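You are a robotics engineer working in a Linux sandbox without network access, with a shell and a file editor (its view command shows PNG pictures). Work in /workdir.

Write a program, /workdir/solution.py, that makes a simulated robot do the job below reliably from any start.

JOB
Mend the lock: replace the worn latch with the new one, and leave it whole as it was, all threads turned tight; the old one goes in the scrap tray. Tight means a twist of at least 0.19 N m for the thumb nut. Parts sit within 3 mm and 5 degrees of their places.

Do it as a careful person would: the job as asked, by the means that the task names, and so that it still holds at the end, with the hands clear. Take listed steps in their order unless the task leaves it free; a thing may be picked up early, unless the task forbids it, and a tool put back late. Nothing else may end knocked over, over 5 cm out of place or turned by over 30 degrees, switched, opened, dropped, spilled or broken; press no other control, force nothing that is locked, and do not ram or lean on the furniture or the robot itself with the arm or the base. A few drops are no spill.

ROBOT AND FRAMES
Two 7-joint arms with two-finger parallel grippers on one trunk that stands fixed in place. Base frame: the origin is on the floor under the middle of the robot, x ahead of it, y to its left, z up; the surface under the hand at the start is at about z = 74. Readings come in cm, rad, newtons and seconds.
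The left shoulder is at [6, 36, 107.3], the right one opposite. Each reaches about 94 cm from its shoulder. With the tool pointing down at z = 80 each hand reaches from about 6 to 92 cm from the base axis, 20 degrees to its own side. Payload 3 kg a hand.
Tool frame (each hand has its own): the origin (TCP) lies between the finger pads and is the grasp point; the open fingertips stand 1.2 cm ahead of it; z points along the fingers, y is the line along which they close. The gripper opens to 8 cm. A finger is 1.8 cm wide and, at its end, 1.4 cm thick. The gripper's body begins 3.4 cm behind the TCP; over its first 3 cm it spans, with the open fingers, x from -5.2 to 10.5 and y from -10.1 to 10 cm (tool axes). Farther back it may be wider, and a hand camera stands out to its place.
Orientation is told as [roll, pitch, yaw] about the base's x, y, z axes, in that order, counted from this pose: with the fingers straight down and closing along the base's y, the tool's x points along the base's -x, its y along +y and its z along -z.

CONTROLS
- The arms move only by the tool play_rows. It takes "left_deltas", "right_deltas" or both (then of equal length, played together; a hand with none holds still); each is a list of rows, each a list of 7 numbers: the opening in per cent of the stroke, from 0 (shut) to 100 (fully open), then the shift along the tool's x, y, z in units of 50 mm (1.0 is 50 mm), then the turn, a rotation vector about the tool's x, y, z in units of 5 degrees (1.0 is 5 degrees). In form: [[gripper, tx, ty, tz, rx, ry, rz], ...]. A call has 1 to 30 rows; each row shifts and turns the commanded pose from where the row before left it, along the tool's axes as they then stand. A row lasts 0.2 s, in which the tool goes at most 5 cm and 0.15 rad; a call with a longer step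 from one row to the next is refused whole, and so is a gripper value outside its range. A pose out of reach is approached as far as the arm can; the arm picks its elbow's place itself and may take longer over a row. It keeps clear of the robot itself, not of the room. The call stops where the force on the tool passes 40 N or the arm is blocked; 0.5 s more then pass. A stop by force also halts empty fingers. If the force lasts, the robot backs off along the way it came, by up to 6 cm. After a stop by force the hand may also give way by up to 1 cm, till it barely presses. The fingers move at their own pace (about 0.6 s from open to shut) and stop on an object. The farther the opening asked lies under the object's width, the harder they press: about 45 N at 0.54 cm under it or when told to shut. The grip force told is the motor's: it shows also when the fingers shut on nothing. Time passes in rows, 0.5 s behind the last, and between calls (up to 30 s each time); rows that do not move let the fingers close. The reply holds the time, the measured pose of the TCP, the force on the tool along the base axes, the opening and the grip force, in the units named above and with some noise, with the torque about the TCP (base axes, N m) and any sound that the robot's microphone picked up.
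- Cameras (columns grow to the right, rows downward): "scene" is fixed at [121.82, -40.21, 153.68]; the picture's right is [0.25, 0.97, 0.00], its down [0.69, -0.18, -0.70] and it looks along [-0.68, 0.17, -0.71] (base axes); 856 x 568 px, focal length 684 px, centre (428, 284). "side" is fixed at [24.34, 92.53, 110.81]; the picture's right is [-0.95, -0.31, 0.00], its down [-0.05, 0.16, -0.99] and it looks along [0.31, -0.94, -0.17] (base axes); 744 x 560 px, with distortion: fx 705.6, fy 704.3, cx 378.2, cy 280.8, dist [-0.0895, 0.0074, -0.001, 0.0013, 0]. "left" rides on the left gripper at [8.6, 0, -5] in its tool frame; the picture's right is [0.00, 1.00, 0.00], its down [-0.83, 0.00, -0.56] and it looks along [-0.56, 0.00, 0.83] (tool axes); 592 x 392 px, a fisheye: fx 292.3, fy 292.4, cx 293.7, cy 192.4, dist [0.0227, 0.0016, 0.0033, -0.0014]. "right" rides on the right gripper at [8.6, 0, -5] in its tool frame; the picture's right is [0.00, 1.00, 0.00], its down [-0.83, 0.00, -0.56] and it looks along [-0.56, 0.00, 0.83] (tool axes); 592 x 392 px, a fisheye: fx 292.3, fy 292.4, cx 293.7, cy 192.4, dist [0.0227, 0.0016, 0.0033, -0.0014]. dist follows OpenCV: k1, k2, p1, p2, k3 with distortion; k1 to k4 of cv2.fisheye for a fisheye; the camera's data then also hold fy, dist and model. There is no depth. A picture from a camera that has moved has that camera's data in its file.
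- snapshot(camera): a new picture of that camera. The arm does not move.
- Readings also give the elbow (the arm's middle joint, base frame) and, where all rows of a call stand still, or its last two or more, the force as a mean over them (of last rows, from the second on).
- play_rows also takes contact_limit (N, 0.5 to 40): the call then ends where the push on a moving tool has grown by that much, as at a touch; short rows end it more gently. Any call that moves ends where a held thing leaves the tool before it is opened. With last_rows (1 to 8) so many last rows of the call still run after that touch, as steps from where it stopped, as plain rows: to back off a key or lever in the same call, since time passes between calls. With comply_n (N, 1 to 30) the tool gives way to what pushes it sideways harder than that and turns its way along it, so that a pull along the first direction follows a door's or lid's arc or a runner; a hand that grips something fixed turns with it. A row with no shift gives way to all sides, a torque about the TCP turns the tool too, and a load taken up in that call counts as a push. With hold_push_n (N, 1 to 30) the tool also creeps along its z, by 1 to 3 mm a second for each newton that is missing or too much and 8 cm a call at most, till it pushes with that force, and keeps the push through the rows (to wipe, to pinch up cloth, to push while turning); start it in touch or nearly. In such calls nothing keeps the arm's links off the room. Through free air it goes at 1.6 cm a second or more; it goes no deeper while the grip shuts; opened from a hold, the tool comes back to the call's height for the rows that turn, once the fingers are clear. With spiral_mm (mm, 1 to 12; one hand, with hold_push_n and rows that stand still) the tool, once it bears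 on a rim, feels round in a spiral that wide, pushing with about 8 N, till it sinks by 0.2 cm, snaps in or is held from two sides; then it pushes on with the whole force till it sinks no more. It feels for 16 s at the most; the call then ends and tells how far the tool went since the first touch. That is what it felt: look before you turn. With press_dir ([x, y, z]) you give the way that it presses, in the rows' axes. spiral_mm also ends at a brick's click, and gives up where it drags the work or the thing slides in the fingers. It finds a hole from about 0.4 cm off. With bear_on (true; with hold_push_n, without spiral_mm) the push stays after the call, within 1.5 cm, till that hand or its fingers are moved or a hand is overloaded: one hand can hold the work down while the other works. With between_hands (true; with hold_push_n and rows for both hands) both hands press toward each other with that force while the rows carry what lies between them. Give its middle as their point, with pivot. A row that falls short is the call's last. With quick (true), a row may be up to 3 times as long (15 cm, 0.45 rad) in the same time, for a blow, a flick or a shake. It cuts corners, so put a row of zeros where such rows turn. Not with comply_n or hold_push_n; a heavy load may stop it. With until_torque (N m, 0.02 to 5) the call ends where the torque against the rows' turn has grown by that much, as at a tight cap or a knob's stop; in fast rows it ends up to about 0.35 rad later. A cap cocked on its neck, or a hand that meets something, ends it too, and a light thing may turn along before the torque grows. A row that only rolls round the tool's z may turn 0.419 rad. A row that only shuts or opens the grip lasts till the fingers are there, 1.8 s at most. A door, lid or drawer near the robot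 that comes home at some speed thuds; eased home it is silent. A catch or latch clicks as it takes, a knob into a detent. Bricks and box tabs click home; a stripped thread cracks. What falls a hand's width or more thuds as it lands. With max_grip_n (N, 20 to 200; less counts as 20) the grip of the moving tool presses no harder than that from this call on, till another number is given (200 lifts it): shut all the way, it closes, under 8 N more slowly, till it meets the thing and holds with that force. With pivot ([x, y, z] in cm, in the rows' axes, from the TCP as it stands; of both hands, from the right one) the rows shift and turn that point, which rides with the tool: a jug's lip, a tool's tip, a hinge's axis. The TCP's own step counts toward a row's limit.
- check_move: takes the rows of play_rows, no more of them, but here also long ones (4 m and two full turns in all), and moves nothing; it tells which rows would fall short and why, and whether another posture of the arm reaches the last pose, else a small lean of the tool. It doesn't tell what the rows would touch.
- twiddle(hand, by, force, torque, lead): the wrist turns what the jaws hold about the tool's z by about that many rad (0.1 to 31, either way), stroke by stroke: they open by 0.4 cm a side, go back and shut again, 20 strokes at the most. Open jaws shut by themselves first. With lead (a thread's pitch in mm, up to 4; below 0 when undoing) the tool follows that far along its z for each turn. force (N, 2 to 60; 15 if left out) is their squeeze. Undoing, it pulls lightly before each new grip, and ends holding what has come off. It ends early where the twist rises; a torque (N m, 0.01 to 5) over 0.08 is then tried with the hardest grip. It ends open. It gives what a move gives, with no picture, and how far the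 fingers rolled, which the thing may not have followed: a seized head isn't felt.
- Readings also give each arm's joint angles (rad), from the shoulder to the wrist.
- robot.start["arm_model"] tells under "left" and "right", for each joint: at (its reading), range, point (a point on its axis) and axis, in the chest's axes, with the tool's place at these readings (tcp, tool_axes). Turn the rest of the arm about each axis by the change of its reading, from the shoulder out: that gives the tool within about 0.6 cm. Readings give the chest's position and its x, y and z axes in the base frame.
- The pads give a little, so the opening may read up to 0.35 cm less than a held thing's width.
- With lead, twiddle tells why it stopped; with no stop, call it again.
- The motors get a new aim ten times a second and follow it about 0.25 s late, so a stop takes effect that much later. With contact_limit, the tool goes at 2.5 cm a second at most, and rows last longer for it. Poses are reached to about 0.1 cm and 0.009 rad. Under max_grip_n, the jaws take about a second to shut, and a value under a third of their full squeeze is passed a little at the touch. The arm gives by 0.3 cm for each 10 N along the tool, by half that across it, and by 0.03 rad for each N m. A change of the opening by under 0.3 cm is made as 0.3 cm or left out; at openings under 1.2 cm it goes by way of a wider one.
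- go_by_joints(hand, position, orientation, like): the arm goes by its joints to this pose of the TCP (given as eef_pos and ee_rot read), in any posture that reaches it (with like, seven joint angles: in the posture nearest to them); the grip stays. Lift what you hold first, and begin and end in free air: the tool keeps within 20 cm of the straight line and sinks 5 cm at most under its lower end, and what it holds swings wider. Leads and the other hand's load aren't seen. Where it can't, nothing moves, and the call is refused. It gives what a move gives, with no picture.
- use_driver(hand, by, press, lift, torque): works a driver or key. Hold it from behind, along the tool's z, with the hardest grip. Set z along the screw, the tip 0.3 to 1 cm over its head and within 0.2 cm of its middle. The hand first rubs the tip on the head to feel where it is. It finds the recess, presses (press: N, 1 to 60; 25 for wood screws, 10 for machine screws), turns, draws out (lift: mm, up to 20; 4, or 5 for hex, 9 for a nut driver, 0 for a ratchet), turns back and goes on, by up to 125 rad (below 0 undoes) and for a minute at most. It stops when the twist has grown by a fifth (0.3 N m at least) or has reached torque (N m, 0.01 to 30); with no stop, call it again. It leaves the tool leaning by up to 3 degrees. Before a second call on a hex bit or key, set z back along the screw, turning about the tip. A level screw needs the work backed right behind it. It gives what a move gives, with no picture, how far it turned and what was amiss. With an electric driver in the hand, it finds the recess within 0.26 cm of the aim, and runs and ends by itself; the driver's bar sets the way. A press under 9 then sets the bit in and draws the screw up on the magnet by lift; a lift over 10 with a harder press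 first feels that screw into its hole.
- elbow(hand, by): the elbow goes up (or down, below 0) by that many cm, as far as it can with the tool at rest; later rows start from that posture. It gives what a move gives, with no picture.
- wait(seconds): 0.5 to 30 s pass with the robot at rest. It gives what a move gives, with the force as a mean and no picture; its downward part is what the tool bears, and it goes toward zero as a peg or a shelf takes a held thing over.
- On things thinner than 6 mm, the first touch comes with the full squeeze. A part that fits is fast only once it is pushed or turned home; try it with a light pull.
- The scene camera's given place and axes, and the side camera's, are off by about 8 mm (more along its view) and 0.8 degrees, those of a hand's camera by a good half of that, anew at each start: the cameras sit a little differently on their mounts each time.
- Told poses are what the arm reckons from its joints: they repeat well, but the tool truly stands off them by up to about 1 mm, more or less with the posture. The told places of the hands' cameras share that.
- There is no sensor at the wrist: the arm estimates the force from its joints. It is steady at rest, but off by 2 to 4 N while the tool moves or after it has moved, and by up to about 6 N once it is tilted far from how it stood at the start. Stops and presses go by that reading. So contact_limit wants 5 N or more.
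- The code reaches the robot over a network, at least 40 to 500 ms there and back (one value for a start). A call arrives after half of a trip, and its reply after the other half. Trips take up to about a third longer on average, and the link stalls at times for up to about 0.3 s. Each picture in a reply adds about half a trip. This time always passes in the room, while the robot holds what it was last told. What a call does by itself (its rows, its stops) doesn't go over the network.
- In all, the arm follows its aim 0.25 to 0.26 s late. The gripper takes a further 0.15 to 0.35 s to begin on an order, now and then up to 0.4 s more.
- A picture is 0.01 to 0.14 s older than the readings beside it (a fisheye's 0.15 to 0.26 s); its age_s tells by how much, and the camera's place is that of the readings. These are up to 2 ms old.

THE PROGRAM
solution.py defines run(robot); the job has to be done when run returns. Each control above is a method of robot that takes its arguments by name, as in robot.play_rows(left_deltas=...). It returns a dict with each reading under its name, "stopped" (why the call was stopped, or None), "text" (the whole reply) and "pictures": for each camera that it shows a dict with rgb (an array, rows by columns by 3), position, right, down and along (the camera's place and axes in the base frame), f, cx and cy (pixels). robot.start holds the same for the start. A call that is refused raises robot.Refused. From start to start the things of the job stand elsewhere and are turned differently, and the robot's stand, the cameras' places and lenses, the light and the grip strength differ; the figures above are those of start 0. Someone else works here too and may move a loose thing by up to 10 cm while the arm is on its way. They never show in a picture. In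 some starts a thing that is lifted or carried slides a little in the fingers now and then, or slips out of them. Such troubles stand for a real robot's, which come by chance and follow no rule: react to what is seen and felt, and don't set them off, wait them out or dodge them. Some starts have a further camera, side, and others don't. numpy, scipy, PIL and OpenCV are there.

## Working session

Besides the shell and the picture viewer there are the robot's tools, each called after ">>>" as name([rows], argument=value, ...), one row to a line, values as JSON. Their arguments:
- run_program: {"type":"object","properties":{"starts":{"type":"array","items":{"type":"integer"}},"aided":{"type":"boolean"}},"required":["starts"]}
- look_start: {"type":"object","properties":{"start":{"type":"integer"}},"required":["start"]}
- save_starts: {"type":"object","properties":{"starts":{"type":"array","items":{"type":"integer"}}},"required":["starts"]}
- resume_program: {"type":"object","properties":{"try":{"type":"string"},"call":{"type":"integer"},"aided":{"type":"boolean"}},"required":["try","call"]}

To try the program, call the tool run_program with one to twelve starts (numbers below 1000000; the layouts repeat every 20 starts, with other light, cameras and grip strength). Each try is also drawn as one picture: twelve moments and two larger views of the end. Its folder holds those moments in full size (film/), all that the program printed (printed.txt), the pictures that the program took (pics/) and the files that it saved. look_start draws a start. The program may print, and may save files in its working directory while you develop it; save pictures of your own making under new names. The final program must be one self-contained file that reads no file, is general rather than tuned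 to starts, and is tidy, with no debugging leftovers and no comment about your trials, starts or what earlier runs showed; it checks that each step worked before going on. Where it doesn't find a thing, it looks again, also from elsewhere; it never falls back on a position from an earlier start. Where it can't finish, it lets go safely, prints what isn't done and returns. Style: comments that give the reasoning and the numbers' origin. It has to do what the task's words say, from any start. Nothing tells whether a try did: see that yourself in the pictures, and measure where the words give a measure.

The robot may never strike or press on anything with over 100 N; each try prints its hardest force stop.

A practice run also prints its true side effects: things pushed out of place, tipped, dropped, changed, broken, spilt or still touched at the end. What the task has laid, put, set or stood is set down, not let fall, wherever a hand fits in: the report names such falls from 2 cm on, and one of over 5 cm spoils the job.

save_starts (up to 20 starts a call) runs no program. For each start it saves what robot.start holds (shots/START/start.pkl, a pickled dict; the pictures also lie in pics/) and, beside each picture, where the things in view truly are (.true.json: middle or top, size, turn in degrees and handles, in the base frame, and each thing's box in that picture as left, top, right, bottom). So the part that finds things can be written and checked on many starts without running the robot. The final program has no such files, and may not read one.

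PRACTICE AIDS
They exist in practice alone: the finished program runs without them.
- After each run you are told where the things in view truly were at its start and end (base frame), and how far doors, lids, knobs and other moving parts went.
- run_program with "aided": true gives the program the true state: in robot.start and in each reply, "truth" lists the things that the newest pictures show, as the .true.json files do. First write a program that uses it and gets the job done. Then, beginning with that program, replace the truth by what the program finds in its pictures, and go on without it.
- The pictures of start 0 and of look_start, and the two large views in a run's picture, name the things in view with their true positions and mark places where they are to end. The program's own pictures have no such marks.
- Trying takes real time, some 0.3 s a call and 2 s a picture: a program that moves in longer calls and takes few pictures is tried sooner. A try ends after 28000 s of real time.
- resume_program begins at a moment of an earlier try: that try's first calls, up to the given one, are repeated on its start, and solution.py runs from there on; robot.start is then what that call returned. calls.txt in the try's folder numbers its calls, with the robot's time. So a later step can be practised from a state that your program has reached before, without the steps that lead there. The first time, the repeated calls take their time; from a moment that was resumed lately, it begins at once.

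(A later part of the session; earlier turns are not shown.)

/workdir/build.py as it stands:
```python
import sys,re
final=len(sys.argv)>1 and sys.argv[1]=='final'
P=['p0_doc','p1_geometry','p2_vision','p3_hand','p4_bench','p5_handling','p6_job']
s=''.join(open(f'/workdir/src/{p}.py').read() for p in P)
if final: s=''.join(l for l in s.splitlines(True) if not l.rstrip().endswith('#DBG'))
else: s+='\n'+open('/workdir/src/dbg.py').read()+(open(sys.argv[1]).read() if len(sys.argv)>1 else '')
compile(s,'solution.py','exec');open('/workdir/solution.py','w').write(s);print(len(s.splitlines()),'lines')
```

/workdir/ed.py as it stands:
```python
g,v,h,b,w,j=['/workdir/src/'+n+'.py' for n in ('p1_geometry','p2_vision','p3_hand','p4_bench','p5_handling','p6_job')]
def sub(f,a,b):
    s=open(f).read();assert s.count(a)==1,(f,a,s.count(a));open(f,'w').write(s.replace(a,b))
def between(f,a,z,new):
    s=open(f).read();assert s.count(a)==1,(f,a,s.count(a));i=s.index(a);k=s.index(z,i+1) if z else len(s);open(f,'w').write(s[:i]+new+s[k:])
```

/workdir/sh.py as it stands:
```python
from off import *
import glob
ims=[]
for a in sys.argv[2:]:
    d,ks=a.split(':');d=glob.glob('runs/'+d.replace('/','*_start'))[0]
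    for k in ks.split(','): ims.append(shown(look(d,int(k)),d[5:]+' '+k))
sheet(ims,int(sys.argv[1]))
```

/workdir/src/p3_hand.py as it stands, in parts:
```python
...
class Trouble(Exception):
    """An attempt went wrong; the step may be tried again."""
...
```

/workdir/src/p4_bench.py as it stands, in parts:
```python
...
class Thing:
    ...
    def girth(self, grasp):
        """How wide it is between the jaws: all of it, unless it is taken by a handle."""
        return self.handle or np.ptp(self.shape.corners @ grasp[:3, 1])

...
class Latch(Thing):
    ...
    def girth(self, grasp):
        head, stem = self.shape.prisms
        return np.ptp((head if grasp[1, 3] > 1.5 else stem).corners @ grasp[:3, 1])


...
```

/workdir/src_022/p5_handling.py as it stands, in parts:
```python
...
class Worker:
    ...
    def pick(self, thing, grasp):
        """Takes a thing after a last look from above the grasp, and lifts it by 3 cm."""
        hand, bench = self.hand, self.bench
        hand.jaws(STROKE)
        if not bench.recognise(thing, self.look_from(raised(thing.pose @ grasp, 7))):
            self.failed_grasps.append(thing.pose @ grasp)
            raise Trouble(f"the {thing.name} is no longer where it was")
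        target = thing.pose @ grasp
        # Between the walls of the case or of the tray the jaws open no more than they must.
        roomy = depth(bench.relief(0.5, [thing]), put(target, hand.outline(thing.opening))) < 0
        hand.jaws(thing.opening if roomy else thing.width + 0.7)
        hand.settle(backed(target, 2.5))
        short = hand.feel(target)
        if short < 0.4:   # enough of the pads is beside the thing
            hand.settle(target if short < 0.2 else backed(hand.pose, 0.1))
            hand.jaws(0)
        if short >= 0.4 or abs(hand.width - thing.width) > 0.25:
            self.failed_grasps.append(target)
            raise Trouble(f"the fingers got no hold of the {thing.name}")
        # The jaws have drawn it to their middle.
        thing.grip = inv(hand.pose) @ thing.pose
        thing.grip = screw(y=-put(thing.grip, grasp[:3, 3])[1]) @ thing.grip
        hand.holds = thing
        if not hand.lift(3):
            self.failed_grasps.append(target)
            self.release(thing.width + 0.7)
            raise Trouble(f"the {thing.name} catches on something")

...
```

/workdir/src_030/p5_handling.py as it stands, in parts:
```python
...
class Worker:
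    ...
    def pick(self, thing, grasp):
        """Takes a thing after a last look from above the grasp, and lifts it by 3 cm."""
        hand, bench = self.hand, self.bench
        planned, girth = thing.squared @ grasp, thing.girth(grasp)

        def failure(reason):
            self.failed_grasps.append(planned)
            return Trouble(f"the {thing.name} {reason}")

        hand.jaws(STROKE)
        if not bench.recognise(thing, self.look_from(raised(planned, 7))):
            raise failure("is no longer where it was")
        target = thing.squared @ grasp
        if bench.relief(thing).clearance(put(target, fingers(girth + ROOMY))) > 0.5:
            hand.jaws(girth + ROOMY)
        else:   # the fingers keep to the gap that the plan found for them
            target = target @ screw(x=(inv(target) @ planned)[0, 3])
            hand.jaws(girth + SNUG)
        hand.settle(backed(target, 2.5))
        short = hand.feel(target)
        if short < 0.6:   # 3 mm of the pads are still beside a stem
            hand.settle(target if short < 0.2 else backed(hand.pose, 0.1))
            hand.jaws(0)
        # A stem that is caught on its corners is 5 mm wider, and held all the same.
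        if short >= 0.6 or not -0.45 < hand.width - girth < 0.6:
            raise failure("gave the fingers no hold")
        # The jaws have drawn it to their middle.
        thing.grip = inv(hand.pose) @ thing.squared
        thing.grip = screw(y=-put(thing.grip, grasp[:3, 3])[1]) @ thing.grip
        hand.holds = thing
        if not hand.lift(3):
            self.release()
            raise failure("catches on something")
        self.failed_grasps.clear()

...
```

```bash
cd /workdir && grep -E 'DROP|stand up|TROUBLE|RECOV|drag' runs/033_start173/log.txt | sed -n '1,42p' | cut -c1-175
```

```text
 232.6 DROP (54.28 -2.64 81.24 y-22.3 t0.2)
 253.0 stand up (54.42 -0.13 75.21 y1.4 t88.8) 2.825 (38.08 7.47 74.52 y8.4 t44.7) left [54.392, 1.111, 75.711] askew 0.0 -1.546 [0.0, 0.0] [0.761, 0.116]
 338.9 stand up (37.80 7.56 74.57 y14.5 t56.6) 0.936 (47.03 19.49 74.36 y-1.2 t32.6) right [37.478, 8.548, 75.632] askew 0.0 1.882 [0.0, 0.0] [0.419, 0.029]
 377.9 RECOVERED 141
 406.7 TROUBLE the thumb nut slipped out of the fingers
 453.0 DROP (56.90 -12.81 81.82 y56.2 t0.2)
 474.4 stand up (47.16 -11.16 75.69 y0.2 t179.2) 3.18 (49.94 -31.02 75.79 y164.6 t112.4) right [47.175, -11.174, 75.624] askew 0.01 -2.986 [0.119, -0.761] [0.047, -0.417]
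 483.4 TROUBLE the right hand did not get where it was sent (None)
 497.8 stand up (47.14 -11.17 75.74 y0.8 t179.5) 3.175 (49.95 -31.01 75.78 y163.4 t112.2) right [47.146, -11.178, 75.679] askew 0.006 -2.967 [0.134, -0.758] [0.047, -0.417]
 507.3 TROUBLE the right hand did not get where it was sent (None)
 521.9 stand up (47.15 -11.17 75.72 y0.7 t179.4) 3.179 (49.95 -31.01 75.78 y147.9 t112.3) right [47.166, -11.177, 75.653] askew 0.005 -2.834 [0.233, -0.734] [0.047, -0.417]
 531.0 TROUBLE the right hand did not get where it was sent (None)
 545.5 stand up (47.14 -11.19 75.77 y0.7 t179.5) 3.169 (49.95 -31.02 75.78 y164.1 t112.0) right [47.145, -11.197, 75.708] askew 0.009 -2.975 [0.128, -0.759] [0.047, -0.417]
 554.8 TROUBLE the right hand did not get where it was sent (None)
 569.4 stand up (47.15 -11.16 75.75 y1.0 t179.1) 3.182 (49.94 -31.02 75.79 y151.6 t112.5) right [47.168, -11.166, 75.68] askew 0.011 -2.863 [0.212, -0.74] [0.047, -0.417]
 578.4 TROUBLE the right hand did not get where it was sent (None)
 592.8 stand up (47.17 -11.15 75.68 y0.8 t179.1) 3.187 (49.94 -31.02 75.79 y157.1 t112.6) right [47.185, -11.156, 75.612] askew 0.008 -2.913 [0.174, -0.75] [0.047, -0.417]
 601.9 TROUBLE the right hand did not get where it was sent (None)
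 616.3 stand up (47.15 -11.17 75.74 y1.1 t179.4) 3.176 (49.95 -31.02 75.78 y161.8 t112.2) right [47.158, -11.177, 75.681] askew 0.007 -2.95 [0.147, -0.756] [0.047, -0.417]
 625.2 TROUBLE the right hand did not get where it was sent (None)
 639.8 stand up (47.16 -11.18 75.72 y0.7 t179.3) 3.179 (49.94 -31.02 75.78 y155.3 t112.3) right [47.17, -11.183, 75.654] askew 0.009 -2.903 [0.182, -0.748] [0.047, -0.417]
 648.7 TROUBLE the right hand did not get where it was sent (None)
 663.1 stand up (47.14 -11.19 75.73 y0.5 t179.7) 3.173 (49.95 -31.01 75.78 y149.9 t112.1) right [47.149, -11.186, 75.678] askew 0.001 -2.86 [0.214, -0.74] [0.047, -0.417]
 672.3 TROUBLE the right hand did not get where it was sent (None)
 686.7 stand up (47.15 -11.17 75.75 y0.0 t179.5) 3.179 (49.95 -31.00 75.78 y-153.4 t112.3) right [47.157, -11.172, 75.684] askew 0.002 3.004 [-0.106, -0.763] [0.047, -0.417]
 730.2 stand up (48.78 -31.13 74.46 y20.9 t56.6) 0.936 (49.49 -31.06 74.36 y14.9 t32.6) right [49.807, -30.98, 75.52] askew 0.0 0.141 [0.0, 0.0] [0.047, -0.417]
 771.4 RECOVERED 315
 796.1 TROUBLE the thumb nut slipped out of the fingers
 832.7 TROUBLE the thumb nut gave the fingers no hold
 879.1 DROP (58.93 -20.83 80.88 y-52.3 t0.1)
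 901.0 stand up (59.58 -27.56 74.43 y8.8 t56.2) 4.914 (49.73 -27.10 74.68 y-32.7 t56.2) right [60.379, -28.052, 75.495] askew 0.719 1.604 [0.0, 0.0] [0.0, 0.0]
 939.2 stand up (49.62 -27.01 74.53 y-32.7 t56.3) 1.05 (49.49 -31.06 74.36 y31.6 t32.3) right [49.999, -27.965, 75.597] askew 0.0 -1.192 [0.0, 0.0] [0.047, -0.417]
 980.3 RECOVERED 97
1006.5 DROP (57.89 -19.45 81.83 y-10.1 t6.4)
1027.9 stand up (67.85 -26.47 75.71 y-0.1 t179.4) 4.138 (49.94 -31.00 75.76 y71.7 t111.3) right [67.853, -26.488, 75.643] askew 0.006 -0.673 [0.48, 0.602] [0.047, -0.417]
1067.7 stand up (49.17 -30.98 76.31 y-0.2 t163.9) 3.473 (49.58 -30.88 75.59 y-84.2 t97.7) right [49.494, -30.873, 75.993] askew 0.139 0.845 [-0.576, 0.511] [0.047, -0.417]
1109.8 stand up (50.86 -30.38 74.68 y-12.7 t58.3) 0.979 (50.39 -33.64 74.36 y-42.9 t34.2) right [50.579, -31.397, 75.725] askew 0.0 1.301 [0.405, -0.112] [0.0, 0.0]
1150.5 stand up (50.27 -33.68 74.60 y-23.1 t58.7) 1.211 (38.03 -34.02 74.26 y-86.8 t14.6) right [49.497, -34.4, 75.64] askew 0.0 0.749 [0.0, 0.0] [0.459, 0.619]
1195.2 RECOVERED 185
1222.6 TROUBLE the thumb nut slipped out of the fingers
1261.5 TROUBLE the thumb nut slipped out of the fingers
1301.3 DROP (50.64 -17.39 81.08 y134.4 t0.4)
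```

```bash
cd /workdir && F='s/new l\[[^]]*\] y\S+ t\S+ ?//; s/(lock |worn |scrap|cover)\[[^]]*\] y\S+ t\S+ ?//g'; awk '$1>=474.4 && $1<=484' runs/033_start173/log.txt | sed -E "$F" | cut -c1-200; echo; for s in 161 162 173 174; do grep -n -E 'TROUBLE (in let_go|the thumb nut gave|the right hand did not get where it was sent .None)' runs/033_start$s/log.txt | while IFS=: read n rest; do echo "$s $rest" | cut -c1-70; head -$n runs/033_start$s/log.txt | grep -E 'stand up|plan |DROP' | tail -1 | cut -c1-170; head -$n runs/033_start$s/log.txt | grep LOOK | tail -1 | sed -E "$F" | cut -c1-70;  sed -n "$((n-1))p" runs/033_start$s/log.txt | cut -c1-170; done; done | awk 'NR%4==1{skip=($1==173 && $2>480 && $2<680)} !skip'
```

```text
 474.4   #251 r 14  [47.03, -11.67, 85.98] [0.003, 0.007, 1.239] F [-0.8, -0.4, 0.7] tz 0.04 w 7.97 0.1 el 130.11 j 1.868 -1.382  
 474.4   #252 LOOK 46 thumb[47.1, -11.2, 74.9] y5.0 t180 thumb[55.2, -17.0, 79.2] y0.0 t0 
 474.4    expected thumb nut (47.16 -11.16 75.69 y0.2 t179.2) 0.83
 474.4    flat (47.25 -11.19 74.00 y179.6 t0.0) 0.359
 474.4 stand up (47.16 -11.16 75.69 y0.2 t179.2) 3.18 (49.94 -31.02 75.79 y164.6 t112.4) right [47.175, -11.174, 75.624] askew 0.01 -2.986 [0.119, -0.761] [0.047, -0.417]
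 476.8   #253 r 1  [47.03, -11.67, 85.98] [0.003, 0.007, 1.239] F [-0.7, -0.5, 0.7] tz 0.04 w 7.97 0.0 el 130.11 j 1.868 -1.382  
 480.9   #254 r 20  [47.19, -11.14, 82.8] [-0.075, 0.733, -3.091] F [0.4, -0.4, 1.2] tz 0.38 w 7.97 0.2 el 102.49 j 1.958 -3.649  
 480.9   #255 LOOK 47 thumb[47.1, -11.2, 74.9] y5.0 t180 thumb[55.2, -17.0, 79.2] y0.0 t0 
 480.9    recognise thumb nut (47.17 -11.20 75.69 y1.1 t179.2) 0.922
 482.5   #256 r 1  [47.2, -11.17, 82.78] [-0.077, 0.731, -3.093] F [0.4, -0.4, 1.2] tz 0.37 w 3.98 0.1 el 102.49 j 1.958 -3.648  
 483.4   #257 r 3  [47.2, -11.18, 82.78] [-0.077, 0.731, -3.093] F [0.4, -0.4, 1.2] tz 0.37 w 3.98 0.0 el 102.49 j 1.958 -3.648  
 483.4 TROUBLE the right hand did not get where it was sent (None)

162  892.9 TROUBLE the thumb nut gave the fingers no hold
 878.2 plan thumb nut (66.41 4.08 73.99 y2.2 t0.0) cost 0.366 right [-0.00 0.00 1.45 | 0.0 -0.0 0.0] stop None
 883.7   #457 LOOK 89 thumb[66.4, 4.1, 74.9] y120.0 t0 thumb[55.2, -17
 892.9   #462 r 1  [66.39, 4.09, 75.47] [-0.005, 0.005, 0.04] F [-0.9, 0.5, 1.2] tz 0.22 w 0.0 33.5 el 107.5 j 1.175 1.056  
173  832.7 TROUBLE the thumb nut gave the fingers no hold
 818.4 plan thumb nut (50.65 -26.35 73.99 y-0.4 t0.0) cost 0.416 right [0.00 -0.00 1.45 | -0.0 0.0 30.0] stop None
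 822.4   #434 LOOK 89 thumb[50.7, -26.3, 74.9] y190.0 t0 thumb[55.2, -
 832.7   #441 r 1  [50.63, -26.3, 75.46] [-0.002, 0.0, 0.515] F [-0.3, 0.2, 1.0] tz 0.16 w 0.0 29.0 el 129.69 j 2.519 -1.005  
173 1383.9 TROUBLE the right hand did not get where it was sent (None)
1373.1 stand up (49.16 -18.50 75.71 y-0.3 t179.9) 3.415 (49.95 -31.01 75.77 y172.4 t111.9) right [49.16, -18.503, 75.658] askew 0.001 -3.054 [0.068, -0.767] [0.047, -0.41
1381.2   #732 LOOK 150 thumb[49.1, -18.5, 74.9] y197.0 t180 thumb[55.2
1383.9   #734 r 3  [48.68, -18.32, 81.99] [-0.085, 0.724, 3.082] F [-0.9, 0.2, 2.0] tz 0.25 w 4.0 0.2 el 99.1 j 2.004 -3.636  
173 1410.9 TROUBLE the right hand did not get where it was sent (None)
1399.0 stand up (49.14 -18.52 75.74 y-0.8 t179.2) 3.233 (49.94 -31.02 75.78 y-176.5 t112.0) right [49.148, -18.538, 75.668] askew 0.013 -3.136 [0.004, -0.77] [0.047, -0.4
1407.3   #744 LOOK 153 thumb[49.1, -18.5, 74.9] y197.0 t180 thumb[55.2
1410.9   #746 r 3  [48.16, -18.37, 80.13] [0.005, 0.766, -3.141] F [-0.1, -1.2, 2.1] tz 0.39 w 4.0 0.0 el 98.29 j 2.079 -3.63  
173 1686.6 TROUBLE the thumb nut gave the fingers no hold
1673.9 stand up (62.79 -30.05 74.16 y0.7 t16.4) 5.108 (50.37 -27.17 74.49 y-73.9 t34.1) right [62.792, -29.701, 75.674] askew 0.2 2.348 [-0.549, -0.54] [0.0, 0.0]
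1680.2   #889 LOOK 185 thumb[62.8, -29.8, 75.1] y229.0 t17 thumb[55.2,
1686.6   #893 r 7 {'contact_limit': 6} [62.26, -29.05, 76.67] [0.005, 0.77, 2.354] F [-0.1, -0.8, 0.7] tz 0.2 w 4.19 0.0 el 117.11 j 2.258 -1.988 STOP stopped in row 3 (r
173 1714.7 TROUBLE the thumb nut gave the fingers no hold
1701.8 stand up (62.81 -30.13 74.09 y1.0 t14.8) 6.128 (49.36 -31.38 74.21 y-9.3 t14.8) right [63.371, -29.637, 75.628] askew 0.247 0.292 [0.121, -0.402] [0.047, -0.417]
1706.6   #903 LOOK 188 thumb[62.8, -29.9, 75.1] y228.0 t15 thumb[55.2,
1714.7   #908 r 6 {'contact_limit': 6} [63.06, -29.72, 76.67] [-0.001, -0.417, 0.271] F [1.3, -0.3, 1.4] tz 0.08 w 4.19 0.6 el 124.42 j 2.417 -1.489 STOP stopped in row 3
173 1741.2 TROUBLE the thumb nut gave the fingers no hold
1726.7 stand up (62.77 -30.18 74.17 y-0.3 t15.1) 6.264 (50.13 -27.49 74.07 y-77.3 t34.8) right [62.329, -29.443, 75.699] askew 0.184 2.382 [-0.53, -0.558] [0.0, 0.0]
1733.0   #918 LOOK 191 thumb[62.8, -29.9, 75.1] y228.0 t15 thumb[55.2,
1741.2   #923 r 6 {'contact_limit': 6} [61.85, -28.91, 76.44] [0.004, 0.772, 2.386] F [0.1, -2.4, -0.2] tz 0.29 w 3.38 0.0 el 117.5 j 2.264 -1.929 STOP stopped in row 3 (
173 1857.5 TROUBLE the thumb nut gave the fingers no hold
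1844.6 stand up (51.14 -11.19 75.26 y-95.5 t91.3) 1.203 (49.96 -31.00 74.43 y170.2 t23.1) right [49.899, -11.175, 75.713] askew 0.0 3.13 [-0.009, -0.77] [0.047, -0.417]
1851.6   #976 LOOK 205 thumb[50.2, -11.2, 75.3] y179.0 t90 thumb[55.2,
1857.5   #981 r 13 {'contact_limit': 6} [48.32, -11.41, 77.49] [0.009, 0.77, 3.138] F [0.2, -0.4, 1.1] tz 0.33 w 3.98 0.1 el 119.2 j 2.208 -1.834  
173 1897.0 TROUBLE the right hand did not get where it was sent (None)
1872.7 stand up (51.11 -11.15 75.32 y-95.9 t91.5) 2.079 (49.73 -31.03 73.88 y170.1 t23.3) right [49.273, -11.134, 75.769] askew 0.0 3.134 [-0.006, -0.77] [0.047, -0.417]
1879.7   #991 LOOK 208 thumb[50.2, -11.2, 75.3] y179.0 t90 thumb[55.2,
1897.0   #1001 r 26  [49.79, -23.03, 80.25] [-0.538, -0.145, 1.375] F [0.8, -0.8, 0.5] tz 0.23 w 2.52 36.9 el 131.49 j 2.677 -0.873  
173 1901.0 TROUBLE in let_go the right hand did not get where it was s
1872.7 stand up (51.11 -11.15 75.32 y-95.9 t91.5) 2.079 (49.73 -31.03 73.88 y170.1 t23.3) right [49.273, -11.134, 75.769] askew 0.0 3.134 [-0.006, -0.77] [0.047, -0.417]
1879.7   #991 LOOK 208 thumb[50.2, -11.2, 75.3] y179.0 t90 thumb[55.2,
1901.0   #1003 r 14  [49.88, -27.23, 80.75] [-0.169, -0.214, 0.714] F [0.1, 0.7, 0.1] tz 0.05 w 2.52 37.3 el 135.0 j 2.857 0.127  
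173 1902.1 TROUBLE in let_go the right hand did not get where it was s
1872.7 stand up (51.11 -11.15 75.32 y-95.9 t91.5) 2.079 (49.73 -31.03 73.88 y170.1 t23.3) right [49.273, -11.134, 75.769] askew 0.0 3.134 [-0.006, -0.77] [0.047, -0.417]
1879.7   #991 LOOK 208 thumb[50.2, -11.2, 75.3] y179.0 t90 thumb[55.2,
1902.1   #1004 r 4  [49.77, -27.28, 81.39] [-0.169, -0.214, 0.714] F [0.2, 0.1, 0.2] tz 0.07 w 2.52 36.7 el 135.51 j 2.868 -0.017  
174  730.5 TROUBLE the thumb nut gave the fingers no hold
 716.8 stand up (71.18 -28.66 75.77 y0.1 t179.4) 9.222 (59.17 -31.00 76.34 y-100.6 t112.1) right [71.548, -29.141, 75.709] askew 0.009 2.237 [-0.606, -0.476] [0.039, -0.4
 723.3   #385 LOOK 67 thumb[71.2, -28.7, 74.9] y207.0 t180 thumb[65.2,
 730.5   #389 r 8 {'contact_limit': 6} [71.0, -28.42, 76.73] [0.002, 0.771, 2.229] F [1.3, 1.9, 1.8] tz 0.08 w 3.17 0.1 el 116.69 j 0.96 -0.883 STOP stopped in row 3 (rig
174 1146.5 TROUBLE the thumb nut gave the fingers no hold
1127.6 stand up (68.05 -12.34 76.79 y32.2 t71.9) 13.932 (58.25 -31.07 74.55 y67.3 t47.9) right [68.894, -13.156, 77.574] askew 0.0 -0.768 [0.0, 0.0] [0.039, -0.418]
1137.7   #598 LOOK 113 thumb[53.0, 3.9, 75.3] y214.0 t90 thumb[65.2, -
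1146.5   #604 r 11 {'contact_limit': 6} [68.77, -13.28, 79.58] [0.0, -0.004, -0.846] F [4.0, 4.4, 1.2] tz 0.1 w 3.19 2.2 el 122.5 j 0.606 1.578 STOP stopped in row 4 (rig
174 1174.2 TROUBLE the thumb nut gave the fingers no hold
1158.7 stand up (69.43 -13.93 77.68 y21.6 t111.8) 16.091 (57.38 -31.15 75.09 y-83.0 t87.8) right [68.37, -12.538, 77.617] askew 0.0 2.218 [0.0, 0.0] [0.039, -0.418]
1167.7   #614 LOOK 116 thumb[53.0, 3.9, 75.3] y214.0 t90 thumb[65.2, -
1174.2   #618 r 10 {'contact_limit': 6} [68.25, -12.61, 79.59] [0.003, -0.002, 2.337] F [1.3, -0.3, 0.9] tz 0.07 w 3.17 0.1 el 117.02 j 1.0 -1.412 STOP stopped in row 3 (
174 1201.8 TROUBLE the thumb nut gave the fingers no hold
1187.9 stand up (68.70 -14.14 76.51 y-12.6 t68.3) 17.162 (58.30 -31.07 74.51 y-64.1 t44.2) right [69.165, -13.087, 77.36] askew 0.0 1.159 [0.0, 0.0] [0.039, -0.418]
1195.6   #628 LOOK 119 thumb[53.0, 3.9, 75.3] y214.0 t90 thumb[65.2, -
1201.8   #632 r 12 {'contact_limit': 6} [69.12, -13.02, 79.58] [0.0, 0.002, 1.163] F [-0.6, 0.9, 1.4] tz 0.12 w 3.22 0.1 el 119.19 j 0.85 -0.314 STOP stopped in row 3 (ri
```

```bash
cd /workdir && python3 - <<'E'
from ed import *
sub(w,'''        planned, girth = thing.squared @ grasp, thing.girth(grasp)

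        def failure(reason):
            self.failed_grasps.append(planned)
            return Trouble(f"the {thing.name} {reason}")

''','''        planned, girth = thing.squared @ grasp, thing.girth(grasp)
        self.failed_grasps.append(planned)   # until it has worked
''')
sub(w,'raise failure("is no longer where it was")','raise Trouble(f"the {thing.name} is no longer where it was")')
sub(w,'raise failure("gave the fingers no hold")','raise Trouble(f"the {thing.name} gave the fingers no hold")')
sub(w,'raise failure("catches on something")','raise Trouble(f"the {thing.name} catches on something")')
E
python3 build.py x_nut.py
```

```text
1816 lines
```

>>> run_program(starts=[173,174,175,176,177,179], aided=true)

```text
start 173: the program ran to its end; ended at 539 s after 322 calls; force stops 0; side effects: none; picture: runs/034_start173/film.png
truly, at the start (base frame, cm): new latch middle [39.7, -4.3, 74.8], turned -129.0 degrees; lock cover middle [59.0, -11.0, 79.0], turned -90.0 degrees; thumb nut middle [58.6, -7.6, 79.2], turned -90.0 degrees; thumb nut middle [55.2, -17.0, 79.2], turned -90.0 degrees; worn latch middle [61.2, -7.8, 77.0], turned -90.0 degrees; lock scrap top [58.5, 17.9, 74.4], turned 109.0 degrees; cover rest middle [62.0, -35.5, 74.6], turned -90.0 degrees; scrap tray middle [58.5, 17.9, 75.5], turned 109.0 degrees; leaflet middle [91.9, -22.3, 87.3], turned -103.0 degrees
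truly, at the end (base frame, cm): new latch middle [40.0, -4.0, 74.8], turned -129.0 degrees; lock cover middle [59.0, -11.0, 79.0], turned -90.0 degrees; thumb nut middle [40.1, -6.7, 75.3], turned -39.0 degrees; thumb nut middle [55.2, -17.0, 79.2], turned -90.0 degrees; worn latch middle [61.2, -7.8, 77.0], turned -90.0 degrees; lock scrap top [58.5, 17.9, 74.4], turned 109.0 degrees; scrap tray middle [58.5, 17.9, 75.5], turned 109.0 degrees; oat flaker middle [56.0, -87.3, 101.8], turned 0.0 degrees; cover rest middle [62.0, -35.5, 74.6], turned -90.0 degrees
[60, 'STUCK']

start 174: the program ran to its end; ended at 1722 s after 942 calls; force stops 0; side effects: none; picture: runs/034_start174/film.png
truly, at the start (base frame, cm): new latch middle [46.4, 5.9, 74.8], turned -18.0 degrees; lock cover middle [69.0, -11.0, 79.0], turned -90.0 degrees; thumb nut middle [68.6, -7.6, 79.2], turned -90.0 degrees; thumb nut middle [65.2, -17.0, 79.2], turned -90.0 degrees; worn latch middle [71.2, -7.8, 77.0], turned -90.0 degrees; lock scrap top [75.5, 23.5, 74.4], turned 121.0 degrees; cover rest middle [72.0, -35.5, 74.6], turned -90.0 degrees; scrap tray middle [75.5, 23.5, 75.5], turned 121.0 degrees; leaflet middle [90.8, -26.0, 87.3], turned -87.0 degrees
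truly, at the end (base frame, cm): new latch middle [47.9, -34.2, 74.8], turned -175.0 degrees; lock cover middle [69.0, -11.0, 79.0], turned -90.0 degrees; thumb nut middle [62.0, 11.1, 74.9], turned -122.0 degrees; thumb nut middle [65.2, -17.0, 79.2], turned -90.0 degrees; worn latch middle [71.2, -7.8, 77.0], turned -90.0 degrees; lock scrap top [75.5, 23.5, 74.4], turned 121.0 degrees; scrap tray middle [75.5, 23.5, 75.5], turned 121.0 degrees
[59, 108, 151, 99, 98, 109, 336, 60, 60, 51]

start 175: the program ran to its end; ended at 1500 s after 747 calls; force stops 0; side effects: none; picture: runs/034_start175/film.png
truly, at the start (base frame, cm): new latch middle [57.7, 10.8, 74.8], turned -91.0 degrees; lock cover middle [59.0, -16.0, 79.0], turned -90.0 degrees; thumb nut middle [58.6, -12.6, 79.2], turned -90.0 degrees; thumb nut middle [55.2, -22.0, 79.2], turned -90.0 degrees; worn latch middle [61.2, -12.8, 77.0], turned -90.0 degrees; lock scrap top [74.8, 2.7, 74.4], turned -88.0 degrees; cover rest middle [62.0, -40.5, 74.6], turned -90.0 degrees; leaflet middle [84.1, -35.3, 87.3], turned -88.0 degrees; scrap tray middle [74.8, 2.7, 75.5], turned -88.0 degrees
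truly, at the end (base frame, cm): new latch middle [57.7, 10.8, 74.8], turned -91.0 degrees; lock cover middle [59.0, -16.0, 79.0], turned -90.0 degrees; thumb nut middle [43.5, -4.1, 74.9], turned 113.0 degrees; thumb nut middle [55.2, -22.0, 79.2], turned -90.0 degrees; worn latch middle [61.2, -12.8, 77.0], turned -90.0 degrees; lock scrap top [74.8, 2.7, 74.4], turned -88.0 degrees; scrap tray middle [74.8, 2.7, 75.5], turned -88.0 degrees; cover rest middle [62.0, -40.5, 74.6], turned -90.0 degrees
[160, 49, 54, 127, 58, 121, 138, 48, 47, 108]

start 176: the program ran to its end; ended at 1430 s after 773 calls; force stops 0; side effects: none; picture: runs/034_start176/film.png
truly, at the start (base frame, cm): new latch middle [51.1, 7.1, 74.8], turned 158.0 degrees; lock cover middle [59.0, -11.0, 79.0], turned -90.0 degrees; thumb nut middle [58.6, -7.6, 79.2], turned -90.0 degrees; thumb nut middle [55.2, -17.0, 79.2], turned -90.0 degrees; worn latch middle [61.2, -7.8, 77.0], turned -90.0 degrees; lock scrap top [75.9, 11.9, 74.4], turned -92.0 degrees; cover rest middle [62.0, -35.5, 74.6], turned -90.0 degrees; scrap tray middle [75.9, 11.9, 75.5], turned -92.0 degrees; leaflet middle [89.5, -24.1, 87.3], turned -104.0 degrees
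truly, at the end (base frame, cm): new latch middle [51.4, 6.9, 74.8], turned 159.0 degrees; lock cover middle [59.0, -11.0, 79.0], turned -90.0 degrees; thumb nut middle [63.1, -24.3, 74.9], turned 59.0 degrees; thumb nut middle [55.2, -17.0, 79.2], turned -90.0 degrees; worn latch middle [61.2, -7.8, 77.0], turned -90.0 degrees; lock scrap top [75.9, 11.9, 74.4], turned -92.0 degrees; cover rest middle [62.0, -35.5, 74.6], turned -90.0 degrees; leaflet middle [89.5, -24.1, 87.3], turned -104.0 degrees; scrap tray middle [75.9, 11.9, 75.5], turned -92.0 degrees
[17, 60, 52, 141, 47, 241, 142, 142, 46, 16]

start 177: the program ran to its end; ended at 1276 s after 710 calls; force stops 0; side effects: none; picture: runs/034_start177/film.png
truly, at the start (base frame, cm): new latch middle [55.3, 10.1, 74.8], turned -107.0 degrees; lock cover middle [59.0, -11.0, 79.0], turned -90.0 degrees; thumb nut middle [58.6, -7.6, 79.2], turned -90.0 degrees; thumb nut middle [55.2, -17.0, 79.2], turned -90.0 degrees; worn latch middle [61.2, -7.8, 77.0], turned -90.0 degrees; lock scrap top [73.5, 15.8, 74.4], turned -68.0 degrees; cover rest middle [62.0, -35.5, 74.6], turned -90.0 degrees; scrap tray middle [73.5, 15.8, 75.5], turned -68.0 degrees; leaflet middle [88.5, -22.8, 87.3], turned -75.0 degrees
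truly, at the end (base frame, cm): new latch middle [55.3, 10.1, 74.8], turned -107.0 degrees; lock cover middle [59.0, -11.0, 79.0], turned -90.0 degrees; thumb nut middle [43.9, -7.0, 74.9], turned -30.0 degrees; thumb nut middle [55.2, -17.0, 79.2], turned -90.0 degrees; worn latch middle [61.2, -7.8, 77.0], turned -90.0 degrees; lock scrap top [73.5, 15.8, 74.4], turned -68.0 degrees; cover rest middle [62.0, -35.5, 74.6], turned -90.0 degrees; scrap tray middle [73.5, 15.8, 75.5], turned -68.0 degrees
[15, 142, 43, 57, 54, 100, 55, 177, 49, 45]

start 179: the program ran to its end; ended at 1665 s after 923 calls; force stops 0; side effects: none; picture: runs/034_start179/film.png
truly, at the start (base frame, cm): new latch middle [37.8, 6.9, 74.8], turned 173.0 degrees; lock cover middle [59.0, -11.0, 79.0], turned -90.0 degrees; thumb nut middle [58.6, -7.6, 79.2], turned -90.0 degrees; thumb nut middle [55.2, -17.0, 79.2], turned -90.0 degrees; worn latch middle [61.2, -7.8, 77.0], turned -90.0 degrees; lock scrap top [70.9, 16.2, 74.4], turned -57.0 degrees; scrap tray middle [70.9, 16.2, 75.5], turned -57.0 degrees; cover rest middle [62.0, -35.5, 74.6], turned -90.0 degrees; leaflet middle [84.3, -22.4, 87.3], turned -79.0 degrees
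truly, at the end (base frame, cm): new latch middle [37.8, 6.9, 74.8], turned 173.0 degrees; lock cover middle [59.0, -11.0, 79.0], turned -90.0 degrees; thumb nut middle [46.3, -24.7, 74.9], turned -176.0 degrees; thumb nut middle [55.2, -17.0, 79.2], turned -90.0 degrees; worn latch middle [61.2, -7.8, 77.0], turned -90.0 degrees; lock scrap top [70.9, 16.2, 74.4], turned -57.0 degrees; cover rest middle [62.4, -37.2, 74.6], turned -81.0 degrees; leaflet middle [84.3, -22.4, 87.3], turned -79.0 degrees
[138, 251, 97, 180, 17, 124, 162, 57, 53, 59]
```

```bash
cd /workdir; F='s/(lock |worn |scrap|cover)\[[^]]*\] y\S+ t\S+ ?//g'; n=$(grep -n DROP runs/034_start173/log.txt | tail -1 | cut -d: -f1); tail -n +$n runs/034_start173/log.txt | grep -E 'DROP|stand up|TROUBLE|LOOK|STOP|plan|drag|expected|searched' | sed -E "$F" | cut -c1-200 | head -48; grep chart runs/034_start173/log.txt
```

```text
 328.9 DROP (53.03 -10.32 79.65 y-82.1 t0.5)
 336.0   #183 LOOK 29 new l[39.7, -4.3, 74.8] y-39.0 t0 thumb[39.9, -6.8, 75.3] y60.0 t90 thumb[55.2, -17.0, 79.2] y0.0 t0 
 339.8   #185 LOOK 30 new l[39.7, -4.3, 74.8] y-39.0 t0 thumb[39.9, -6.8, 75.3] y60.0 t90 thumb[55.2, -17.0, 79.2] y0.0 t0 
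 339.8    expected thumb nut (52.20 -10.11 80.86 y-86.2 t73.0) 0.035
 339.8    searched thumb nut (41.68 -1.45 75.44 y-24.3 t107.8) 0.514
 345.1   #187 LOOK 31 new l[39.7, -4.3, 74.8] y-39.0 t0 thumb[39.9, -6.8, 75.3] y60.0 t90 thumb[55.2, -17.0, 79.2] y0.0 t0 
 348.9   #189 LOOK 32 new l[39.7, -4.3, 74.8] y-39.0 t0 thumb[39.9, -6.8, 75.3] y60.0 t90 thumb[55.2, -17.0, 79.2] y0.0 t0 
 348.9    expected thumb nut (42.05 -2.81 75.39 y-84.9 t108.6) 0.427
 348.9    searched thumb nut (40.17 -6.92 76.07 y-132.2 t112.0) 0.627
 356.2   #191 LOOK 33 new l[39.7, -4.3, 74.8] y-39.0 t0 thumb[39.9, -6.8, 75.3] y60.0 t90 thumb[55.2, -17.0, 79.2] y0.0 t0 
 360.0   #193 LOOK 34 new l[39.7, -4.3, 74.8] y-39.0 t0 thumb[39.9, -6.8, 75.3] y60.0 t90 thumb[55.2, -17.0, 79.2] y0.0 t0 
 360.0    expected thumb nut (40.23 -6.95 76.00 y-134.9 t112.9) 0.528
 360.0    searched thumb nut (38.91 -6.12 74.98 y-136.0 t67.7) 0.531
 360.0 stand up (38.91 -6.12 74.98 y-136.0 t67.7) 1.399 (40.63 -12.96 74.37 y71.2 t0.5) right [39.766, -6.877, 75.842] askew 0.0 2.419 [0.278, 0.315] [0.091, 0.765]
 368.6   #196 LOOK 35 new l[39.7, -4.3, 74.8] y-39.0 t0 thumb[39.9, -6.8, 75.3] y60.0 t90 thumb[55.2, -17.0, 79.2] y0.0 t0 
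 376.2   #200 r 13 {'contact_limit': 6} [40.0, -6.62, 75.97] [0.009, -0.426, 2.442] F [-0.8, 0.9, 0.8] tz 0.13 w 3.2 0.0 el 128.7 j 0.763 -1.874 STOP stopped in row 13 (right hand): the force on the t
 377.4   #201 r 2 {'contact_limit': 6} [39.99, -6.59, 76.0] [-0.002, -0.417, 2.456] F [-0.8, 0.4, 0.9] tz 0.01 w 3.2 0.1 el 128.8 j 0.761 -1.876 STOP stopped in row 2 (right hand): the force on the to
 379.6 TROUBLE the thumb nut gave the fingers no hold
 390.6   #208 LOOK 36 new l[39.7, -4.2, 74.8] y-39.0 t0 thumb[40.0, -6.7, 75.3] y50.0 t90 thumb[55.2, -17.0, 79.2] y0.0 t0 
 394.4   #210 LOOK 37 new l[39.7, -4.2, 74.8] y-39.0 t0 thumb[40.0, -6.7, 75.3] y50.0 t90 thumb[55.2, -17.0, 79.2] y0.0 t0 
 394.4    expected thumb nut (39.98 -5.14 74.45 y159.2 t62.9) 0.458
 394.4    searched thumb nut (40.05 -6.00 74.96 y29.7 t71.9) 0.519
 394.4 stand up (40.05 -6.00 74.96 y29.7 t71.9) 2.657 (41.51 8.01 74.92 y-126.4 t3.7) left [39.651, -5.582, 75.744] askew 0.0 2.327 [-0.56, -0.528] [0.01, -0.42]
 409.3   #213 LOOK 38 new l[39.7, -4.2, 74.8] y-39.0 t0 thumb[40.0, -6.7, 75.3] y50.0 t90 thumb[55.2, -17.0, 79.2] y0.0 t0 
 413.3   #215 LOOK 39 new l[39.7, -4.2, 74.8] y-39.0 t0 thumb[40.0, -6.7, 75.3] y50.0 t90 thumb[55.2, -17.0, 79.2] y0.0 t0 
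 417.3   #217 LOOK 40 new l[39.7, -4.2, 74.8] y-39.0 t0 thumb[40.0, -6.7, 75.3] y50.0 t90 thumb[55.2, -17.0, 79.2] y0.0 t0 
 421.3   #219 LOOK 41 new l[39.7, -4.2, 74.8] y-39.0 t0 thumb[40.0, -6.7, 75.3] y50.0 t90 thumb[55.2, -17.0, 79.2] y0.0 t0 
 427.6   #221 LOOK 42 new l[39.7, -4.2, 74.8] y-39.0 t0 thumb[40.0, -6.7, 75.3] y50.0 t90 thumb[55.2, -17.0, 79.2] y0.0 t0 
 438.1   #224 LOOK 43 new l[39.7, -4.2, 74.8] y-39.0 t0 thumb[40.0, -6.7, 75.3] y50.0 t90 thumb[55.2, -17.0, 79.2] y0.0 t0 
 445.0   #229 l 13 {'contact_limit': 6} [38.9, -4.49, 77.18] [0.007, 0.769, 2.395] F [0.4, 1.4, 1.8] tz -0.24 w 3.19 0.0 el 129.3 j 0.607 -0.634 STOP stopped in row 6 (left hand): the force on the too
 446.1   #230 l 10 {'contact_limit': 6} [38.89, -4.48, 77.18] [0.007, 0.768, 2.395] F [0.9, 0.5, 1.2] tz -0.24 w 3.19 0.0 el 129.3 j 0.607 -0.632 STOP stopped in row 2 (left hand): the force on the to
 446.1 TROUBLE the thumb nut gave the fingers no hold
 457.1 TROUBLE the left hand did not get where it was sent (None)
 460.9 TROUBLE the left hand did not get where it was sent (None)
 464.7 TROUBLE the left hand did not get where it was sent (None)
 468.5 TROUBLE the left hand did not get where it was sent (None)
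 472.3 TROUBLE the left hand did not get where it was sent (None)
 476.1 TROUBLE the left hand did not get where it was sent (None)
 479.8 TROUBLE the left hand did not get where it was sent (None)
 483.6 TROUBLE the left hand did not get where it was sent (None)
 487.4 TROUBLE the left hand did not get where it was sent (None)
 491.2 TROUBLE the left hand did not get where it was sent (None)
 495.0 TROUBLE the left hand did not get where it was sent (None)
 498.7 TROUBLE the left hand did not get where it was sent (None)
 502.5 TROUBLE the left hand did not get where it was sent (None)
 506.3 TROUBLE the left hand did not get where it was sent (None)
 510.1 TROUBLE the left hand did not get where it was sent (None)
 513.8 TROUBLE the left hand did not get where it was sent (None)
  15.0 chart lock(59.45 -11.05 73.98 y-0.0 t0.1) cover rest(62.27 -35.42 74.00 y-0.1 t0.0) scrap tray(58.52 18.30 74.00 y18.8 t0.0) coverNone thumb nutNone thumb nutNone worn latchNone new latch(39.66 -3.82 74.00 y-38.3 t0.0)
```

```bash
cd /workdir && awk '$1>=427 && $1<=466' runs/034_start173/log.txt | grep -v LOOK | cut -c1-190; python3 sh.py 2 034/173:33,34,36,37
```

```text
 427.6   #220 l 26  [51.61, -4.37, 103.92] [-0.005, 0.002, -0.728] F [0.7, 0.3, 0.5] tz -0.08 w 7.99 0.0 el 136.0 j 0.761 0.14  
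 427.6 calibrated left (58.90 -11.06 73.96 y0.0 t0.1) [0.91, 0.91, 0.91, 0.91, 0.91, 0.91, 0.91] [-0.26 -0.07 0.10 | -0.0 -0.5 -0.0]
 431.8   #222 l 1  [51.61, -4.37, 103.92] [-0.005, 0.0, -0.728] F [0.6, 0.2, 0.4] tz -0.08 w 7.99 0.1 el 136.0 j 0.761 0.14  
 438.1   #223 l 28  [39.58, -5.41, 82.79] [0.002, 0.77, 2.329] F [1.7, 0.0, 0.5] tz -0.27 w 7.99 0.1 el 132.3 j 0.642 -0.66  
 438.1    recognise thumb nut (40.16 -5.69 74.96 y33.4 t71.9) 0.382
 440.1   #225 l 1  [39.58, -5.41, 82.79] [0.002, 0.77, 2.33] F [1.7, 0.0, 0.6] tz -0.27 w 3.19 0.0 el 132.3 j 0.642 -0.66  
 441.4   #226 l 3  [38.45, -4.12, 77.61] [-0.006, 0.768, 2.386] F [0.3, 1.0, -0.4] tz -0.24 w 3.19 0.1 el 129.79 j 0.613 -0.634  
 442.3   #227 l 1  [38.59, -4.16, 77.62] [-0.005, 0.768, 2.387] F [-0.5, -1.2, 0.1] tz -0.1 w 3.19 0.0 el 129.79 j 0.611 -0.635  
 443.1   #228 l 1  [38.59, -4.15, 77.62] [0.009, 0.77, 2.396] F [0.5, 0.4, 0.1] tz -0.25 w 3.19 0.2 el 129.68 j 0.616 -0.623  
 445.0   #229 l 13 {'contact_limit': 6} [38.9, -4.49, 77.18] [0.007, 0.769, 2.395] F [0.4, 1.4, 1.8] tz -0.24 w 3.19 0.0 el 129.3 j 0.607 -0.634 STOP stopped in row 6 (left hand): the force 
 446.1   #230 l 10 {'contact_limit': 6} [38.89, -4.48, 77.18] [0.007, 0.768, 2.395] F [0.9, 0.5, 1.2] tz -0.24 w 3.19 0.0 el 129.3 j 0.607 -0.632 STOP stopped in row 2 (left hand): the force
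 446.1 TROUBLE the thumb nut gave the fingers no hold
 447.2   #231 l 1  [38.88, -4.48, 77.17] [0.002, 0.769, 2.391] F [2.3, 1.8, 0.7] tz -0.35 w 3.89 0.1 el 129.3 j 0.606 -0.635  
 449.9   #232 l 10  [38.89, -4.47, 83.03] [0.003, 0.769, 2.393] F [0.2, 1.1, -2.5] tz -0.34 w 3.89 0.0 el 133.2 j 0.642 -0.642  
 451.7   #233 l 1  [38.88, -4.47, 83.02] [0.003, 0.769, 2.393] F [0.1, 1.1, -2.4] tz -0.34 w 7.99 0.0 el 133.2 j 0.644 -0.642  
 456.3   #234 l 30  [41.42, 28.26, 96.85] [0.216, -0.217, -1.541] F [0.4, 1.9, -0.3] tz -0.19 w 7.99 0.1 el 139.31 j 2.494 1.475  
 457.1   #235 l 1  [41.47, 28.34, 96.89] [0.218, -0.215, -1.543] F [0.5, -0.3, 0.6] tz -0.15 w 7.99 0.1 el 139.31 j 2.492 1.473  
 457.1 TROUBLE the left hand did not get where it was sent (None)
 458.0   #236 l 1  [41.47, 28.34, 96.89] [0.218, -0.215, -1.543] F [0.4, -0.2, 0.6] tz -0.15 w 7.99 0.0 el 139.31 j 2.492 1.473  
 458.9   #237 l 1  [41.47, 28.34, 96.89] [0.218, -0.215, -1.543] F [0.5, -0.3, 0.6] tz -0.15 w 7.99 0.0 el 139.31 j 2.492 1.473  
 459.8   #238 l 1  [41.47, 28.34, 96.89] [0.218, -0.215, -1.543] F [0.3, -0.2, 0.6] tz -0.15 w 7.99 0.0 el 139.31 j 2.492 1.473  
 460.9   #239 l 14  [41.41, 28.61, 96.88] [0.213, -0.222, -1.515] F [1.8, -1.1, 0.1] tz -0.18 w 7.99 0.0 el 139.29 j 2.51 1.485  
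 460.9 TROUBLE the left hand did not get where it was sent (None)
 461.8   #240 l 1  [41.42, 28.61, 96.88] [0.213, -0.222, -1.517] F [1.8, -1.1, 0.1] tz -0.19 w 7.99 0.1 el 139.29 j 2.51 1.484  
 462.7   #241 l 1  [41.92, 28.48, 96.9] [0.213, -0.22, -1.517] F [-0.1, 0.1, 0.6] tz -0.2 w 7.99 0.0 el 139.29 j 2.501 1.47  
 463.6   #242 l 1  [41.9, 28.47, 96.89] [0.213, -0.222, -1.517] F [-0.2, 0.0, 0.8] tz -0.19 w 7.99 0.0 el 139.29 j 2.503 1.47  
 464.7   #243 l 13  [41.86, 28.78, 96.89] [0.213, -0.222, -1.497] F [0.2, -0.6, 0.3] tz -0.15 w 7.99 0.1 el 139.3 j 2.501 1.492  
 464.7 TROUBLE the left hand did not get where it was sent (None)
 465.6   #244 l 1  [41.87, 28.77, 96.89] [0.213, -0.222, -1.499] F [0.1, -0.6, 0.2] tz -0.14 w 7.99 0.1 el 139.3 j 2.503 1.494  
```

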